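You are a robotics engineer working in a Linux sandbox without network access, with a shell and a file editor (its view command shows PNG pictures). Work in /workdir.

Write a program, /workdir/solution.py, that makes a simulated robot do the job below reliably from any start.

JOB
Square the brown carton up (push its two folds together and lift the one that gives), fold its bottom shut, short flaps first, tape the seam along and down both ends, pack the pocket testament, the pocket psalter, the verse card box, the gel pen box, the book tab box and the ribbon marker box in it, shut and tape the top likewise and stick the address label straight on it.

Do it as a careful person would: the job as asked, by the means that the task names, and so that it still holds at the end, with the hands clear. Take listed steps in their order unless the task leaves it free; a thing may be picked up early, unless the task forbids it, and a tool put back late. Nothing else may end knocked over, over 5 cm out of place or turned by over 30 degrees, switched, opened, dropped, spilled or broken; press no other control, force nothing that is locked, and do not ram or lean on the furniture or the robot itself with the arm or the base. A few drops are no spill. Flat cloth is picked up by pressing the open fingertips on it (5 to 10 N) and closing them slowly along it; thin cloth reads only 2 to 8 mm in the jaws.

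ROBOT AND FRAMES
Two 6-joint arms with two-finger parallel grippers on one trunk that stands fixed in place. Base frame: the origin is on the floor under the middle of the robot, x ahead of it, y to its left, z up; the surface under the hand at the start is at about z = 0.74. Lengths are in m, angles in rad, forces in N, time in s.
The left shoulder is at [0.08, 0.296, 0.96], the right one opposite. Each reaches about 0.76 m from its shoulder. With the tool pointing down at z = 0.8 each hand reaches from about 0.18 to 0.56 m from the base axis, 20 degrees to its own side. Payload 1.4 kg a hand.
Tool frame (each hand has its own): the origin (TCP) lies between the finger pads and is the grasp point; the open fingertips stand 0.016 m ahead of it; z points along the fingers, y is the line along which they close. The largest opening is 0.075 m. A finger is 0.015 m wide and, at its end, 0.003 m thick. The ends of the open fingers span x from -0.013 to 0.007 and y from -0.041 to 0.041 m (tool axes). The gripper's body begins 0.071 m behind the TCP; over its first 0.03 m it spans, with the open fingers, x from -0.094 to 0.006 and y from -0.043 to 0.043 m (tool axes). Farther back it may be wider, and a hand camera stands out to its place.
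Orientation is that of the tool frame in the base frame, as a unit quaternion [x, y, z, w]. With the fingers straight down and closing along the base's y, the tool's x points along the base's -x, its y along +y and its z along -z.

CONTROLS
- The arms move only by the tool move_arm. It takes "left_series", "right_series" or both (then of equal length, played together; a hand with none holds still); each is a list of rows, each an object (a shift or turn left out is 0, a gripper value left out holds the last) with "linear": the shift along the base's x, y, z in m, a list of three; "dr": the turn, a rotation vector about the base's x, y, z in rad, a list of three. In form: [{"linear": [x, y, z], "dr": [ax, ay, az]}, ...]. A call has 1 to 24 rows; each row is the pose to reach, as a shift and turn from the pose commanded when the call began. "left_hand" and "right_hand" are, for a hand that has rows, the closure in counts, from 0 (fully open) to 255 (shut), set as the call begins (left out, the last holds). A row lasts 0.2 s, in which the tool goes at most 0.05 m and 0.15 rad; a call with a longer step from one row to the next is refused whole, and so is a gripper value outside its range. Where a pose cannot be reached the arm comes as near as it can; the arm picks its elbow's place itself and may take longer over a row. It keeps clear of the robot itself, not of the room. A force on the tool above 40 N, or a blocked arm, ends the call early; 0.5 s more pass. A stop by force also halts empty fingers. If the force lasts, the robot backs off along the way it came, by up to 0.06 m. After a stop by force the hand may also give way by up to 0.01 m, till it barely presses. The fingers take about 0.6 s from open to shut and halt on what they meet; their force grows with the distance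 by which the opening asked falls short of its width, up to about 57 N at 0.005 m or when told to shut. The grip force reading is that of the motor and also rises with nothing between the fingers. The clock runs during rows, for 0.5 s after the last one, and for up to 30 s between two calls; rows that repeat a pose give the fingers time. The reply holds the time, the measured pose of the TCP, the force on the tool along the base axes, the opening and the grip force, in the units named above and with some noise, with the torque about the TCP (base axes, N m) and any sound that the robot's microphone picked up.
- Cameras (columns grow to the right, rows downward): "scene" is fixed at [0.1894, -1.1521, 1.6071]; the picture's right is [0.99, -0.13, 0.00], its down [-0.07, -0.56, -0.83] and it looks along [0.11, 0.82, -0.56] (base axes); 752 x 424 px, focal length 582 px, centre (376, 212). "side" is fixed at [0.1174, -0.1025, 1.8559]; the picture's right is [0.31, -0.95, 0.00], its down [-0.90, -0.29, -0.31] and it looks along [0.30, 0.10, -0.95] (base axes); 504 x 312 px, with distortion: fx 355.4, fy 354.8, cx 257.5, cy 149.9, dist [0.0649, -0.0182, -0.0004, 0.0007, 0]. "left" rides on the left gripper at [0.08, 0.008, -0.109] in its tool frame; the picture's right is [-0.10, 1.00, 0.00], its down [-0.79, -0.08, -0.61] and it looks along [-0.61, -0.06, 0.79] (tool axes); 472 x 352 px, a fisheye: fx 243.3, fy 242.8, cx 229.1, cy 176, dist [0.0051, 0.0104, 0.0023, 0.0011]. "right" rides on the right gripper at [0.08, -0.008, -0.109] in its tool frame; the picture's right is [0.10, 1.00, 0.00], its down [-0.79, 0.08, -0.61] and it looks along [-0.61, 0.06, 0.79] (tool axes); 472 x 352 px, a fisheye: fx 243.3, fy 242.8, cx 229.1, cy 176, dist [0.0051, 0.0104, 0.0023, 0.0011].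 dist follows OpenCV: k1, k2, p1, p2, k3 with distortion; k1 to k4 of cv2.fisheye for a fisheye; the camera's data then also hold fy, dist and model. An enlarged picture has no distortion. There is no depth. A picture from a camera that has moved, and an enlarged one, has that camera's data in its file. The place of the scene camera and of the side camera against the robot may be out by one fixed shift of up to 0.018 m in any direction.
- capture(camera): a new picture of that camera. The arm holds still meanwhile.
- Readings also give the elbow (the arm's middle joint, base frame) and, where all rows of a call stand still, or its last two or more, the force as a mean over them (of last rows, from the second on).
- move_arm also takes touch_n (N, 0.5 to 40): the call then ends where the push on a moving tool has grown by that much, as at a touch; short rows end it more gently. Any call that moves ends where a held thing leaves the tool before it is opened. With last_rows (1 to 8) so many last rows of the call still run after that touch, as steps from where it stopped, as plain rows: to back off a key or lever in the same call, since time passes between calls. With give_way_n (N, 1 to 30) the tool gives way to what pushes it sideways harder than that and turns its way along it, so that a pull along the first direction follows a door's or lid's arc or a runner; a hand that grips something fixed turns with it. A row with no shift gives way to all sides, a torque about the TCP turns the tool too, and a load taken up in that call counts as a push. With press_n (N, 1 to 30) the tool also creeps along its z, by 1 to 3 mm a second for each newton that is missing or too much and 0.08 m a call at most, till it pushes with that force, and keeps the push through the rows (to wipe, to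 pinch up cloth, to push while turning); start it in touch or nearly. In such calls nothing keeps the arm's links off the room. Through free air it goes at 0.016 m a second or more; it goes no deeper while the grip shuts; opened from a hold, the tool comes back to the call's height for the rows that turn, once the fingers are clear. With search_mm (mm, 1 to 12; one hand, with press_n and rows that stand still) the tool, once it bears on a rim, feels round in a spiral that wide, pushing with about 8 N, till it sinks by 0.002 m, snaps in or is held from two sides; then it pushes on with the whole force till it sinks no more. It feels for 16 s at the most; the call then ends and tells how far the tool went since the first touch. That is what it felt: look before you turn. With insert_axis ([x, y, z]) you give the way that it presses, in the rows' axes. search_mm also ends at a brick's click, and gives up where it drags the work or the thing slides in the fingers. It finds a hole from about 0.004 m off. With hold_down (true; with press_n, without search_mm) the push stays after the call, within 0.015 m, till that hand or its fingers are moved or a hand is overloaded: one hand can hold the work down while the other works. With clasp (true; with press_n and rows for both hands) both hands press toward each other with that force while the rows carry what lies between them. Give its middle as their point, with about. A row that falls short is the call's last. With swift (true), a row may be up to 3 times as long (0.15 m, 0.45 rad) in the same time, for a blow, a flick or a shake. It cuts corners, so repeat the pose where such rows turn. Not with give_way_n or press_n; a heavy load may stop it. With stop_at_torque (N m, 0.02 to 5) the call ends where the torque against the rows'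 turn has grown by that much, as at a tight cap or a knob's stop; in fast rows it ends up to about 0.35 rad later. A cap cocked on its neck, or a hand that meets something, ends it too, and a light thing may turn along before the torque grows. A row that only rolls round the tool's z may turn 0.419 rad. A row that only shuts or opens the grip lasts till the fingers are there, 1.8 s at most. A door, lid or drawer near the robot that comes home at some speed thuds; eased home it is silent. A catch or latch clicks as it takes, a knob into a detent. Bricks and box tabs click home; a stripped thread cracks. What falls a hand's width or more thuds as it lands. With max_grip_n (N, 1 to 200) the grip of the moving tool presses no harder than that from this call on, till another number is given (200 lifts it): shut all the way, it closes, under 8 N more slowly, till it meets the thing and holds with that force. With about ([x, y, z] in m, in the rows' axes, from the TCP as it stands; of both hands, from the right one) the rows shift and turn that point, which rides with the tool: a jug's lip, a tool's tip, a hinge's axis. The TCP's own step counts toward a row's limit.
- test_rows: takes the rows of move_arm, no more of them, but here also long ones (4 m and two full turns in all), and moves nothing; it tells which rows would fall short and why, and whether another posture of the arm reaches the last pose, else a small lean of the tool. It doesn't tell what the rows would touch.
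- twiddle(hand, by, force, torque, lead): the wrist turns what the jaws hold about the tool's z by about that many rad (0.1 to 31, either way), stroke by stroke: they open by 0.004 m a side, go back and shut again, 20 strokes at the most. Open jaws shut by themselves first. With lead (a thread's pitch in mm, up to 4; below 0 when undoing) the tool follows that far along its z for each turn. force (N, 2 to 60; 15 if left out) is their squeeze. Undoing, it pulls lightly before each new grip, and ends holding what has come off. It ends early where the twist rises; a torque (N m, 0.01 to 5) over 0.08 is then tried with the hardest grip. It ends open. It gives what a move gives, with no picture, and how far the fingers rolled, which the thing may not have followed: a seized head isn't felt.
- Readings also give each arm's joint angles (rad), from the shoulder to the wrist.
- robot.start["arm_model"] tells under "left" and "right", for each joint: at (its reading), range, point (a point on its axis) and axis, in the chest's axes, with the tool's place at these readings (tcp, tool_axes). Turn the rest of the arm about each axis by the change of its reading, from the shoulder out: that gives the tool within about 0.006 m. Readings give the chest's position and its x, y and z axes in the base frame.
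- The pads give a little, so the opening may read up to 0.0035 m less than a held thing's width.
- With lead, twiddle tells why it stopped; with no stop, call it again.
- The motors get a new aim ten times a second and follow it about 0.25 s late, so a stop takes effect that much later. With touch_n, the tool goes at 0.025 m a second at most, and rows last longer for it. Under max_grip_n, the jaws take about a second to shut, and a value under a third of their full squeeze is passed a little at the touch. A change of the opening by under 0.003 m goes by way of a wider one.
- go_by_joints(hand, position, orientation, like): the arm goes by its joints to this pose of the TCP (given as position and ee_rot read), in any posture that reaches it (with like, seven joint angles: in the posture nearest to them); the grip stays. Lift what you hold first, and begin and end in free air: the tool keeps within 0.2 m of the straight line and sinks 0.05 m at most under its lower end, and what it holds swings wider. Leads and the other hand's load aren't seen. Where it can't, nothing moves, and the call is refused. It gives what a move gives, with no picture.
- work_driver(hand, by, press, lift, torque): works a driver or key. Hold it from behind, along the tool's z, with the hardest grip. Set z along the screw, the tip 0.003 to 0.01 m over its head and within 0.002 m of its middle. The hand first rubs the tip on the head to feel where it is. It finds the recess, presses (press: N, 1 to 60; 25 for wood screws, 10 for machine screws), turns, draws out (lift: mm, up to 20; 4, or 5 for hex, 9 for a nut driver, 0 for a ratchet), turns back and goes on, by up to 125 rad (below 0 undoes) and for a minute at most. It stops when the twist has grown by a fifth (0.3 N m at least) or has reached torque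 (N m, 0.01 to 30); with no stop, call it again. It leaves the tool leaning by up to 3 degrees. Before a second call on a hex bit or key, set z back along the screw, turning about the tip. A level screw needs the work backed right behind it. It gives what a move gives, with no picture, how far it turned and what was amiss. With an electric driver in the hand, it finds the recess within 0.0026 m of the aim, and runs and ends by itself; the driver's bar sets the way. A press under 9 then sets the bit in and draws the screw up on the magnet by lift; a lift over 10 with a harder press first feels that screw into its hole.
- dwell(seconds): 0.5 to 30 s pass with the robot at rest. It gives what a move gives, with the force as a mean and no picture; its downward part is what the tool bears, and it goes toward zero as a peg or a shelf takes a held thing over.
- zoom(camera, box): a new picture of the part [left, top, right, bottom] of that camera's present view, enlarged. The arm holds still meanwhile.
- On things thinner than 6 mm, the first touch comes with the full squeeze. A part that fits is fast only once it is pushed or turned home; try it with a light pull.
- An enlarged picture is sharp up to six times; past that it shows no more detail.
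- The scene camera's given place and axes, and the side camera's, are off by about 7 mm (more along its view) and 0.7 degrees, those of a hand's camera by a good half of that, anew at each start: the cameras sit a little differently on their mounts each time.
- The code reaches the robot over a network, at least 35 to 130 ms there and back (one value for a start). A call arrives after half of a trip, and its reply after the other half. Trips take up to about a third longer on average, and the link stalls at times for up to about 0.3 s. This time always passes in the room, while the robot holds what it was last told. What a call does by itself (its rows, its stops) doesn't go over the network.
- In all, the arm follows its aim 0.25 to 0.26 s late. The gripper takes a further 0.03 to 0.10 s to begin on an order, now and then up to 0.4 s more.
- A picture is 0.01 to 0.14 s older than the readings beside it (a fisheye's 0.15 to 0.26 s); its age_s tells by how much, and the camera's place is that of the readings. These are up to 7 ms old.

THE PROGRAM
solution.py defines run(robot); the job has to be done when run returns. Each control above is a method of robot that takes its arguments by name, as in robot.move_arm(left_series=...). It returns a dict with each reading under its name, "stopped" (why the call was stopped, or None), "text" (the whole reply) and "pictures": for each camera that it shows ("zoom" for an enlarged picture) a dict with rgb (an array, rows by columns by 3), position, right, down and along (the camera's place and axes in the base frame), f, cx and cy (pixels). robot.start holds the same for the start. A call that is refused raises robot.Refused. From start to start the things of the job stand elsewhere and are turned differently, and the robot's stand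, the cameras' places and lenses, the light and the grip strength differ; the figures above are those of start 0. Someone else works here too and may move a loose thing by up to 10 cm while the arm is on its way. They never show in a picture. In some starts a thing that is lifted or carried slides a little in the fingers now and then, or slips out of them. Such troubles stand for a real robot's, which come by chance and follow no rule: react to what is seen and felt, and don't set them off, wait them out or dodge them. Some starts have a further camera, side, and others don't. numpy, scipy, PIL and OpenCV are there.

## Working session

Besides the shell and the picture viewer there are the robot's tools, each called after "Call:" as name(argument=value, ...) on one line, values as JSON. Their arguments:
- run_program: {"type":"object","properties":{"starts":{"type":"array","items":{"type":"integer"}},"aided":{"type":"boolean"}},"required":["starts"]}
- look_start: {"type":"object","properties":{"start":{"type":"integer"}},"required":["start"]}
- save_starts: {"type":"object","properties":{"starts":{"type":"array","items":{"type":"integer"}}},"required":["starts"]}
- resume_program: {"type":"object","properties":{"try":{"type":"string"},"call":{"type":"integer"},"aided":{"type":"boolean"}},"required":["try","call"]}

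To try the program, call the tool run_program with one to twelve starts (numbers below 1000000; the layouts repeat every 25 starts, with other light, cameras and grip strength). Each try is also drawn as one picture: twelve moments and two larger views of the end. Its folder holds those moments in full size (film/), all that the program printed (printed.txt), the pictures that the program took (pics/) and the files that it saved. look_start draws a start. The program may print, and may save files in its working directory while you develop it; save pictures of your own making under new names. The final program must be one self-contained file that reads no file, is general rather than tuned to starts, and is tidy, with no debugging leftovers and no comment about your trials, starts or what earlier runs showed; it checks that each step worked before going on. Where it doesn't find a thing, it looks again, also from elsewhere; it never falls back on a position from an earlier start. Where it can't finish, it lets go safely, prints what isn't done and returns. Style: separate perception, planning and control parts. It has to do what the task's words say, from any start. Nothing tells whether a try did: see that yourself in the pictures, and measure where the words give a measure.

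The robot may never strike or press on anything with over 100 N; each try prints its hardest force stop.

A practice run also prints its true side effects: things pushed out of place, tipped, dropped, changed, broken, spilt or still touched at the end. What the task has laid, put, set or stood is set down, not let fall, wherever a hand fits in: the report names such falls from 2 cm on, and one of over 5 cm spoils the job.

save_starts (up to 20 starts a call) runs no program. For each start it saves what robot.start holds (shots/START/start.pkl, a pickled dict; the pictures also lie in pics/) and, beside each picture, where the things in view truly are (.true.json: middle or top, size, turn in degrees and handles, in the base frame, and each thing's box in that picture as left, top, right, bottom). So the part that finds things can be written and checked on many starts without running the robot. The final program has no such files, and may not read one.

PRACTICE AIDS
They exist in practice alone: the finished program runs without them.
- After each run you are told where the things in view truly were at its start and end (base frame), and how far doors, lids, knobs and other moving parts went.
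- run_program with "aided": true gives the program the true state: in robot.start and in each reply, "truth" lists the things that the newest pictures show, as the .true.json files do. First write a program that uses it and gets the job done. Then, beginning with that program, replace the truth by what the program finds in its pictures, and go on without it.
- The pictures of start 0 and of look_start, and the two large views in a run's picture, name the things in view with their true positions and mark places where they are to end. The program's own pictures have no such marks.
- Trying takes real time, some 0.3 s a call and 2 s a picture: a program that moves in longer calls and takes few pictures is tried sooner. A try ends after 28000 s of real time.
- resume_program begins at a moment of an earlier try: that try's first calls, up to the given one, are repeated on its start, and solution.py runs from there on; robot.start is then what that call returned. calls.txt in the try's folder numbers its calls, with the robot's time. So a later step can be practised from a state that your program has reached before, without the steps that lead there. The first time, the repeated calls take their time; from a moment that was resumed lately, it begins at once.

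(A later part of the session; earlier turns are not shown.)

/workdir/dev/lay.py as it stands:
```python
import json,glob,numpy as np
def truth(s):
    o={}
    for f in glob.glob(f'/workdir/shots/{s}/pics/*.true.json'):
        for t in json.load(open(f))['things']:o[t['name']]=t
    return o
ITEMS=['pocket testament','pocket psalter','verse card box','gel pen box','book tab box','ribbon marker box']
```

```bash
cd /workdir; cat src/52_plan_carton.py
```

```text
# ======================================================================================
# Planning: squaring, tumbling and shutting the carton
# ======================================================================================

WORK_X, WORK_Y = (0.385, 0.385, 0.40, 0.43), -0.05      # the best place, by the carton's tumbles
LEFT_FOLD = 0.114
CLASP = 11.0
FLAP_PUSH = 9.5
FLANKS = {"left": (-0.69, 0.17, -0.7), "right": (0, -0.15, -0.99)}     # in the tool frame
ROOF = 48                           # the angle at which folded long flaps come to rest
OVERFOLD = 153                      # a flap bent this far springs back to level


def wall_corner(angle):
    """Where the right fold is (y, z) when the short walls stand at that angle."""
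    return -0.108 - 0.15 * cos(angle), 0.003 + 0.15 * sin(angle)


def brace(ground, pitch, y=LEFT_FOLD, z=0.0):
    """The left hand's shut fingers, set on the table against the left fold."""
    return ground @ at(0, y, z + 0.005 * sin(pitch)) @ Rx(-35) @ Ry(-pitch) @ DOWN @ at(y=0.002) @ FROM_TIP


def prop(ground, y, z, roll, pitch, depth=0.0):
    """The right hand's shut fingers, their flank against the right fold."""
    return ground @ at(0, y, z) @ Rx(roll) @ Ry(-pitch) @ DOWN @ at(0, -0.003 - 0.18 * depth, depth) @ FROM_TIP


def plan_crack(world, most):
    """Push the folds together with up to that force while lifting the right one; then work the creases."""
    ground, (left, right) = world.carton.ground, world.arms.values()
    work = dict(touch=("table",), ignore=("carton",))

    def build(left_pitch, right_pitch, left_x, right_x):
        on_left, on_right = partial(brace, ground @ at(left_x), left_pitch), partial(prop, ground @ at(right_x))

        def squeeze(lift, force):
            push = rotate(ground, unit(vec(left_x - right_x, 0.37, -lift - 0.005))) * force
            return {"left": left.pressing(on_left(), -push),
                    "right": right.pressing(on_right(-0.256, 0.004 + lift, -5, right_pitch), push)}

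        angle = np.r_[15:76:5, 70:29:-10]
        force = np.r_[np.interp(angle[:13], [15, 30, 50], [18, 12, 5]), [1] * 5]
        y, z = wall_corner(angle)
        push = rotate(ground, unit(vec(left_x - right_x, LEFT_FOLD - y, 0.003 - z))) * force[:, None]
        share = (angle - 15) / 75
        arc = on_right(y - 0.001, z, -5 - 10 * share, right_pitch + (12 - right_pitch / 2) * share,
                       0.004 - 0.002 * share)
        return {"hover": Move({"left": on_left(0.125, 0.05), "right": on_right(-0.27, 0.05, -5, right_pitch)},
                              opening=dict.fromkeys(HANDS, 0.0)),
                "lower": Move({"left": on_left(z=0.012), "right": on_right(-0.27, 0.004, -5, right_pitch)},
                              0.02, **work),
                "brace": Move({"left": on_left(z=-0.0005)}, 0.004, 1, **work),
                "meet": Move({"right": on_right(-0.253, 0.004, -5, right_pitch)}, 0.005, 1, **work),
                "load": Move(squeeze(0, 6), 0.008, **work),
                "lift": Move(squeeze(0.025, 14), 0.008, **work),
                "crack": Move(squeeze(0.025, most), 0.006, 1, **work),
                "crease": Move({"left": left.pressing(on_left(z=0 * z), -push * (1, 1, 0)),
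                                "right": right.pressing(arc, push)}, 0.016, **work),
                "free": Move({"left": on_left([0.118, 0.125], np.array([0.005, 0.05])),
                              "right": shift(rotate(ground, vec(0, -0.015, [0, 0.05]))) @ arc[-1]}, **work)}

    return Planner(world).tune(build, left_pitch=(0, 0, 20), right_pitch=(0, -10, 20),
                               left_x=(0, -0.03, 0.025), right_x=(0, -0.03, 0.025))


def plan_raise(world):
    """Straddle the lifted fold and carry it past upright, so that it springs back square."""
    start, (left, right) = world.carton.ground, world.arms.values()
    first = world.carton.wall
    work = dict(touch=("table",), ignore=("carton",))

    def build(slide, left_pitch, right_pitch):
        end = on_table(start[0, 3], start[1, 3] - slide)

        def fork(ground, angle, roll, lift=0.0, back=0.0):
            y, z = wall_corner(angle)
            return (ground @ at(0, y + 0.043 - back, z + 0.002 + lift) @ Rx(roll) @ Ry(-right_pitch)
                    @ DOWN @ at(-0.004, -0.025) @ FROM_TIP)

        def over(angle, down, sideways=0.0):
            tool = fork(end, angle, np.interp(angle, [100, 135], [25, 10]))
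            return {"right": right.pressing(tool, vec(0, sideways, -down))}

        up = np.linspace(first, 100, 24)
        ground = blend(start, end, np.interp(up, [55, 92], [0, 1]))
        lift = np.interp(up, [45, 55, 92, 100], [0, 0.008, 0.008, 0])
        push = rotate(ground, vec(y=np.interp(up, [30, 50, 90], [2, 6, 4])))
        carry = fork(ground, up, 25, 0.005 + lift, np.interp(up, [60, 90], [-0.008, 0]))
        on, back = np.arange(103, 137, 3), np.arange(135, 89, -5)
        return {"hover": Move({"left": brace(start, left_pitch, 0.125, 0.05),
                               "right": fork(start, first, 25, 0.04, 0.01)},
                              opening={"left": 0.0, "right": 0.05}, **work),
                "lower": Move({"left": brace(start, left_pitch, z=0.012),
                               "right": fork(start, first, 25, 0.005, 0.01)}, 0.02, **work),
                "brace": Move({"left": brace(start, left_pitch)}, 0.004, **work),
                "raise": Move({"left": left.pressing(brace(ground, left_pitch, z=lift), -push),
                               "right": right.pressing(carry, push)}, 0.01, 1, **work),
                "pin": Move(over(101, 13, 2.5), 0.005, 1, **work),
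                "clear": Move({"left": at(0, [0.015, 0.05, 0.16], [0.015, 0.1, 0.14])
                               @ brace(end, left_pitch)}, **work),
                "over": Move(over(on, np.interp(on, [100, 135], [13, 10]),
                                  np.interp(on, [100, 120], [2.5, 0])), 0.012, 22, **work),
                "back": Move(over(back, np.interp(back, [90, 135], [1, 5])), 0.015, **work),
                "free": Move({"right": at(0, [-0.02, -0.1], 0.045) @ over(90, 0)["right"]}, 0.015, **work)}

    wanted = float(np.clip(start[1, 3] - WORK_Y, 0.04, 0.07))
    return Planner(world).tune(build, slide=(wanted, 0.02, 0.09), left_pitch=(0, 0, 25),
                               right_pitch=(10, 5, 25))


def work_place(world, tumbles):
    """The ranges of x, y and yaw in which the hands and the tape gun reach all of the carton."""
    slack = np.array([0, -1, 1]) * (1 if tumbles % 2 else 3)
    x = np.clip(np.clip(WORK_X[tumbles], *world.zone[:2]) + 0.015 * slack, *world.zone[:2])
    y = np.clip(np.clip(WORK_Y, *world.zone[2:]) + 0.015 * slack, *world.zone[2:])
    return dict(x=x, y=y, yaw=np.interp(y[0], [-0.12, -0.05, 0.03], [1, 4, 8.5]) + 3 * slack)


def plan_carry(world, tumbles):
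    """Clasp the carton by its short walls and bring it to the work place.

    tumbles: 1 to give it a quarter turn on the way, top away from the robot, else 0.
    """
    carton = world.carton
    stagger = 0.012 * (carton.tumbles == 0)     # so that the clasp presses the open tube square, not flat
    work = dict(ignore=("carton",))

    def build(x, y, yaw, height, left_dip, right_dip, left_cone, right_cone, cone_gain):
        goal = replace(carton, ground=on_table(x, y, yaw), tumbles=carton.tumbles + tumbles)
        grasps = {"left": (left_dip, left_cone), "right": (right_dip, right_cone)}

        def hands(share, gap=0.0, force=0.0, lift=0.0):
            share = np.asarray(share, float)
            body = at(z=lift) @ blend(carton.middle, goal.middle, share) @ Ry(90 * tumbles * share)
            paths = {}
            for hand, (dip, cone) in grasps.items():
                s = SIDE[hand]
                tool = (body @ at(0, s * (END_WALL + np.asarray(gap)), height - s * stagger)
                        @ Ry(dip - 90) @ Rx(s * (cone + cone_gain * share - 90)) @ Rz(90 * s) @ DOWN
                        @ at(-0.006) @ FROM_TIP)
                paths[hand] = world.arms[hand].pressing(tool, rotate(body, vec(y=-s * force)))
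            return paths

        share = np.linspace(0, 1, 7)
        corners = np.concatenate([corners_of(solid) for solid in carton.solids()])
        swept = place(blend(carton.middle, goal.middle, share) @ Ry(90 * tumbles * share)
                      @ inverse(carton.middle), corners)
        lift = TABLE + 0.003 + 0.017 * abs(tumbles) - swept[..., 2].min(1)
        return {"hover": Move(hands(0, 0.03, lift=0.02), opening=dict.fromkeys(HANDS, 0.057)),
                "near": Move(hands(0, 0.012), 0.02, **work),
                "clasp": Move(hands(0, force=CLASP), 0.006, 2, **work),
                "turn": Move(hands(share, force=CLASP, lift=lift), 0.015, **work),
                "land": Move(hands(1, force=CLASP, lift=-0.001), 0.004, 1, **work),
                "free": Move(hands([1, 1], [0.015, 0.03], lift=[0.003, 0.03]), 0.012, **work)}

    standing = carton.tumbles % 2
    return Planner(world).tune(
        build, 400, **work_place(world, carton.tumbles + tumbles),
        height=(0.005, -0.01, 0.012) if standing else (0.03 - stagger, 0.005, 0.042 - stagger),
        left_dip=(38, 10, 65), right_dip=(28, 10, 65), left_cone=(35, 25, 50),
        right_cone=(35, 25, 50), cone_gain=(5, -5, 20))


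def on_short_flap(world, hand, angle, force=0.0, x=-0.015, radius=0.05, attitude=None):
    """A fingertip on the outside of the short flap on the hand's side."""
    s, angle, middle = SIDE[hand], np.asarray(angle, float), world.carton.middle
    along, out = vec(0, -s * sin(angle), cos(angle)), vec(0, s * cos(angle), sin(angle))
    spot = vec(x, s * HALF_LENGTH, SHORT_HINGE) + radius * along + 0.003 * out
    if attitude is None:
        attitude = Rx(-s * np.interp(angle, [0, 110, OVERFOLD], [42, 24, 8])) @ Ry(-11)
    push = -rotate(middle, out) * (np.clip(angle / 30, 0, 1) * force)[..., None]
    return world.arms[hand].pressing(middle @ shift(spot) @ attitude @ DOWN @ FROM_TIP, push)


def plan_short_flaps(world):
    """Fold the short flaps in.

    A short flap stays level only if it is bent far into the carton. Over the goods there is no
    room for that, so there the right one is pinned down until the near flap covers it.
    """
    work = dict(ignore=("carton", "packed"))
    left, right = (partial(on_short_flap, world, hand) for hand in HANDS)
    fold, bend, back = np.linspace(-5, 108, 10), np.linspace(117, OVERFOLD, 5), [130, 110, 90, 90]
    out = at(z=[0, 0, 0, 0.105])

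    def build(pin_x, pin_lean):
        moves = {"hover": Move({"left": at(y=0.03) @ left(0), "right": at(y=-0.03) @ right(0)},
                               opening=dict.fromkeys(HANDS, 0.0)),
                 "fold": Move({"left": left(fold, 3.5), "right": right(fold, 3.5)}, 0.01, **work)}
        if not world.packed:
            return {**moves,
                    "bend": Move({"left": left(bend, 3.5), "right": right(bend, 3.5)}, 0.012, 25, **work),
                    "out": Move({"left": out @ left(back), "right": out @ right(back)}, 0.03, **work)}
        pin = partial(right, x=pin_x, radius=0.055, attitude=Rx(pin_lean) @ Ry(-5) @ Rz(90))
        return {**moves,
                "bend": Move({"left": left(bend, 3.5)}, 0.012, 25, **work),
                "out": Move({"left": out @ left(back), "right": at(z=[0, 0, 0.04, 0.08]) @ right([80, 55, 55, 55])},
                            0.03, **work),
                "turn": Move({"right": at(z=[0.08, 0]) @ pin(52)}, **work),
                "pin": Move({"right": pin([70, 90, 109, 109], [0, 2, 3, 12])}, 0.012, **work),
                "unpin": Move({"right": at(z=[0.01, 0.06, 0.125]) @ pin(109)}, 0.02, **work)}

    return Planner(world).tune(build, 30, pin_x=(0.028, 0.02, 0.04), pin_lean=(25, 12, 38))


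def on_long_flap(world, hand, y, attitude, angle, force=0.0):
    """The left fingers on the near long flap, or the right ones on the far one.

    Two fingertips that face each other leave the empty carton in place. A lone one would slide
    down its flap, so there a slanted flank bears on the free edge until the tip takes over.
    """
    s, angle, middle = SIDE[hand], np.asarray(angle, float), world.carton.middle
    along, out = vec(s * sin(angle), 0, cos(angle)), vec(-s * cos(angle), 0, sin(angle))
    tip, steep = (FLAP - 0.019) * along + 0.004 * out, angle
    if world.packed:
        flank = unit(rotate(attitude, FLANKS[hand]) * (1, 0, 1))
        overlap = np.interp(angle, [0, 25], [0.032, 0.022])[..., None]
        tip = FLAP * along - overlap * flank + vec(-s * 0.004, 0, 0.003)
        tip += out * np.maximum(0.003 - (tip * out).sum(-1, keepdims=True), 0)
        steep = np.maximum(np.degrees(np.arccos(flank[..., 2])) - 8, angle)
    push = vec(s * cos(steep), 0, -sin(steep)) * (np.clip(angle / 18, 0, 1) * force)[..., None]
    tool = middle @ at(-s * HALF_WIDTH, y, LONG_HINGE) @ shift(tip) @ attitude @ FROM_TIP
    return world.arms[hand].pressing(tool, rotate(middle, push))


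def plan_long_flaps(world):
    """Fold the long flaps down; they spring back to lean toward each other like a roof."""
    work = dict(ignore=("carton", "packed"))
    near_y, far_y = (0.012, -0.025) if world.packed else (0.004, -0.004)

    def build(near_pitch, near_lean, far_pitch, far_lean):
        def hands(angle, force=0.0, lift=0.0):
            pitch = np.maximum(near_pitch, np.interp(angle, [45, 72, 90], [0, 18, 42]))
            near = on_long_flap(world, "left", near_y, Rx(-near_lean) @ Ry(-pitch) @ DOWN, angle, force)
            far = on_long_flap(world, "right", far_y, Rx(far_lean) @ Ry(-far_pitch) @ DOWN, angle, force)
            return {"left": at(z=lift) @ near, "right": at(z=lift) @ far}

        return {"hover": Move(hands(-14, lift=0.045), opening=dict.fromkeys(HANDS, 0.0)),
                "lower": Move(hands(-14), 0.015, **work),
                "fold": Move(hands(np.linspace(0, 90, 11), FLAP_PUSH), 0.008, **work),
                "press": Move(hands(90, FLAP_PUSH + 5), 0.008, 20, **work),
                "free": Move(hands([75, 60, 45, 35, 35], lift=[0, 0, 0, 0.01, 0.06]), 0.015, **work)}

    near_pitch, far_pitch = ((3, -3, 9), (32, 26, 38)) if world.packed else ((42, 38, 50), (-12, -20, 6))
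    return Planner(world).tune(build, 100, near_pitch=near_pitch, near_lean=(46, 38, 54),
                               far_pitch=far_pitch, far_lean=(52, 42, 60))
```

```bash
cd /workdir; cat src/54_plan_tape.py; cat tools/dry; wc dev/fake.py; ls dev/*.py | tr '\n' ' '
```

```text
# ======================================================================================
# Planning: the tape gun
# ======================================================================================

STICK = 11.0                        # the roller's push that makes the tape stick
END_TILT = 57                       # of the gun, such that the blade stays off the right wall


def bearing_gun(world, gun, grip, force=(0, 0, 0), weight=GUN_WEIGHT):
    """What to aim at so that the held gun gets to a pose and its roller exerts the force."""
    arm, (roller, balance) = world.arms["right"], place(inverse(grip), [(0, 0, 0), GUN_BALANCE])
    return arm.pressing(arm.pressing(gun @ grip, (0, 0, weight), balance), force, roller)


def work_pitch(world):
    """The least pitch of the grip at which the roller comfortably reaches the left end wall."""
    for pitch in range(148, 169, 4):
        crest = rolling(replace(world, hold=(pitch,)), [(END_WALL + ROLLER, 0, 12, -3.5, 0)])
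        if world.arms["right"].posture(crest.paths["right"])[1] > 0.2:
            break
    return pitch


def swivel(gun, hold, pitch, rear, slide, lag):
    """The tool's path from a grip on the lying gun to the hold, the roller's end on the table."""
    share, foot = np.linspace(0, 1, 20), at(ROLLER, 0, -GUN_HALF_WIDTH)
    reared = gun @ at(slide * share) @ foot @ Ry(rear * share) @ inverse(foot)
    return reared @ gun_grip(pitch + (hold[0] - pitch) * share ** lag, *hold[1:])


SWIVEL_RANGES = dict(pitch=(20, -25, 35), rear=(66, 55, 78), slide=(0, -0.03, 0.08), lag=(1, 1, 1.8))


def plan_take_gun(world):
    """Grip the handle lightly and rear the gun up, so that it swivels to the working grip."""
    arm, hold = world.arms["right"], (work_pitch(world),)
    work = dict(touch=("table",), ignore=("gun",))

    def build(**values):
        way = swivel(world.gun, hold, **values)
        return {"hover": Move({"right": at(z=0.06) @ way[0]}, opening={"right": 0.05}),
                "lower": Move({"right": way[0]}, 0.02, 1, touch=("table", "gun")),
                "swivel": Move({"right": arm.pressing(way[1:], (0, 0, GUN_WEIGHT / 2))}, 0.015, 2, **work),
                "lift": Move({"right": at(z=0.06) @ way[-1]}, 0.015, **work)}

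    return Planner(world).tune(build, **SWIVEL_RANGES)


def plan_put_gun(world):
    """The reverse of taking it."""
    arm, grip = world.arms["right"], gun_grip(*world.hold)
    work = dict(touch=("table",))

    def build(**values):
        way = swivel(world.gun_home, world.hold, **values)[::-1]
        return {"hover": Move({"right": bearing_gun(world, at(z=0.045) @ way[0] @ inverse(grip), grip)}),
                "land": Move({"right": way[0]}, 0.008, 2, **work),
                "swivel": Move({"right": arm.pressing(way, (0, 0, 1.5))}, 0.015, 2, **work),
                "free": Move({"right": at(z=0.06) @ way[-1]}, 0.03, opening={"right": 0.05}, **work)}

    return Planner(replace(world, load={})).tune(build, **SWIVEL_RANGES)


def rolling(world, stations, step=0.006, rest=0):
    """Lead the roller through stations (y, z, tilt, force y, force z) in the seam's plane."""
    mouth = world.carton.mouth
    y, z, tilt, force_y, force_z = np.array(stations, float).T
    gun = mouth @ at(0, y, z) @ Ry(90) @ Rz(tilt)
    aim = bearing_gun(world, gun, gun_grip(*world.hold), rotate(mouth, vec(0, force_y, force_z)))
    return Move({"right": aim}, step, rest, touch=("carton",), ignore=("packed",))


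def plan_show_gun(world):
    """Hold the gun over the carton, its open side toward the left camera."""
    def build(y, yaw, tilt):
        gun = world.carton.mouth @ at(0, y, 0.1) @ Rz(yaw) @ Ry(90) @ Rz(tilt)
        return {"hover": Move({"right": bearing_gun(world, gun, gun_grip(*world.hold))})}

    return Planner(world).tune(build, y=(-0.03, -0.14, 0.04), yaw=(55, 40, 70), tilt=(25, 0, 50))


def run_out(stations, run_tilt):
    """The stations, and on along the seam and over its right end."""
    return stations + [(0.005 - END_WALL, ROLLER, run_tilt, 0, -STICK - 1),
                       (-END_WALL - ROLLER, ROLLER, END_TILT, 0, -2),
                       (-END_WALL - ROLLER - 0.016, ROLLER - 0.004, END_TILT, 0, 0)]


def plan_tack(world):
    """Two fingertips shut the long flaps while a short strip is laid toward the right."""
    mouth, left = world.carton.mouth, world.arms["left"]

    def build(hold_y, hold_lean, start_y, run_tilt):
        def fingers(z, force):
            tool = mouth @ at(0, hold_y, z) @ Rx(-hold_lean) @ Rz(-90) @ DOWN @ FROM_TIP
            return left.pressing(tool, vec(z=-np.asarray(force)))

        stations = [(start_y, ROLLER + 0.01, run_tilt, 0, 0), (start_y, ROLLER, run_tilt, 0, -STICK - 1)]
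        return {"hover": Move({"left": fingers(0.085, 0)}, opening={"left": 0.066}),
                "hold": Move({"left": fingers([0.05, 0.025, 0], [0, 6, 16])}, 0.008, 1, touch=("carton",)),
                "near": rolling(world, [(start_y, 0.06, run_tilt, 0, 0)]),
                "lay": rolling(world, run_out(stations, run_tilt))}

    shut = replace(world, carton=world.carton.with_upper_flaps(90, 90, 90, 90))
    return Planner(shut).tune(build, hold_y=(0.07, 0.04, 0.09), hold_lean=(35, 10, 55),
                              start_y=(-0.03, -0.06, 0), run_tilt=(45, 25, 60))


def plan_strip(world):
    """The left hand steadies the carton while a strip is laid up the left wall and along the seam."""
    mouth, left = world.carton.mouth, world.arms["left"]
    wall = END_WALL + ROLLER

    def build(hold_y, hold_yaw, hold_lean, start_tilt, run_tilt):
        spread = min(0.07, 0.024 / max(abs(sin(hold_yaw)), 0.1))

        def fingers(z, force):
            tool = mouth @ at(-0.058, hold_y, z) @ Rz(hold_yaw) @ Ry(-hold_lean) @ DOWN @ FROM_TIP
            return left.pressing(tool, vec(z=-np.asarray(force)))

        stations = [(END_WALL - 0.03, ROLLER, start_tilt + 8, 0, -STICK - 2)]
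        return {"hover": Move({"left": fingers(0.04, 0)}, opening={"left": spread}),
                "hold": Move({"left": fingers([0.01, 0], [0, 21])}, 0.008, 1, touch=("carton",)),
                "near": rolling(world, [(0, 0.05, run_tilt, 0, 0), (wall + 0.02, 0.035, start_tilt + 10, 0, 0),
                                        (wall + 0.02, -0.046, start_tilt, 0, 0)], 0.02),
                "set": rolling(world, [(wall, -0.046, start_tilt, -6.5, 0)], rest=2),
                "up": rolling(world, [(wall, -0.008, start_tilt, -6.5, 0)]),
                "crest": rolling(world, [(wall, 0.002, start_tilt, -2, 0),
                                         (wall, ROLLER + 0.008, start_tilt, 0, 0),
                                         (END_WALL - 0.006, ROLLER + 0.008, start_tilt, 0, 0),
                                         (END_WALL - 0.006, ROLLER, start_tilt, 0, -STICK - 2)], rest=1),
                "lay": rolling(world, run_out(stations, run_tilt))}

    return Planner(world).tune(build, hold_y=(0.065, -0.02, 0.075), hold_yaw=(-30, -60, 10),
                               hold_lean=(70, 35, 72), start_tilt=(10, 5, 13), run_tilt=(45, 25, 60))


def plan_strip_end(world):
    """The left hand backs the carton up while the strip is led down the right wall and cut."""
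    mouth, left = world.carton.mouth, world.arms["left"]
    wall = -END_WALL - ROLLER

    def build(lean, depth, tilt):
        def fingers(gap, force, lift=0.0):
            tool = (mouth @ at(0, END_WALL + gap, lift - depth) @ Rx(-lean) @ Rz(90) @ DOWN
                    @ at(0.004) @ FROM_TIP)
            return left.pressing(tool, rotate(mouth, vec(y=-force)))

        def both(gap, z, tilt, force, step=0.006, rest=1):
            move = rolling(world, [(wall - gap, z, tilt, force, 0)], step, rest)
            return replace(move, paths={**move.paths, "left": fingers(gap / 2, force)})

        return {"hover": Move({"left": fingers(0.025, 0, 0.01)}, opening={"left": 0.07}),
                "round": both(0.014, -0.016, tilt, 0, 0.008, 0),
                "meet": both(0, -0.016, tilt, STICK - 1),
                "down": both(0, -0.055, tilt, STICK - 1),
                "cut": both(0, -0.058, 32, 5, 0.012),
                "off": both(0.03, -0.05, 35, 0, 0.015, 0),
                "up": rolling(world, [(wall - 0.025, 0.03, 45, 0, 0)], 0.02)}

    return Planner(world).tune(build, lean=(55, 40, 75), depth=(0.03, 0.018, 0.04), tilt=(END_TILT, 52, 65))
#!/bin/bash
/workdir/tools/build; OMP_NUM_THREADS=1 OPENBLAS_NUM_THREADS=1 python3 /workdir/dev/dry.py "$@"
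  33  158 2357 dev/fake.py
dev/ctl.py dev/dry.py dev/drystubs.py dev/fake.py dev/feas.py dev/kin.py dev/lay.py dev/pv.py dev/rig.py dev/rig_old.py dev/sol.py dev/steps.py dev/t1.py dev/t10.py dev/t11.py dev/t12.py dev/t13.py dev/t14.py dev/t19.py dev/t2.py dev/t20.py dev/t21.py dev/t3.py dev/t4.py dev/t5.py dev/t6.py dev/t7.py dev/t8.py dev/t9.py dev/vis.py 
```

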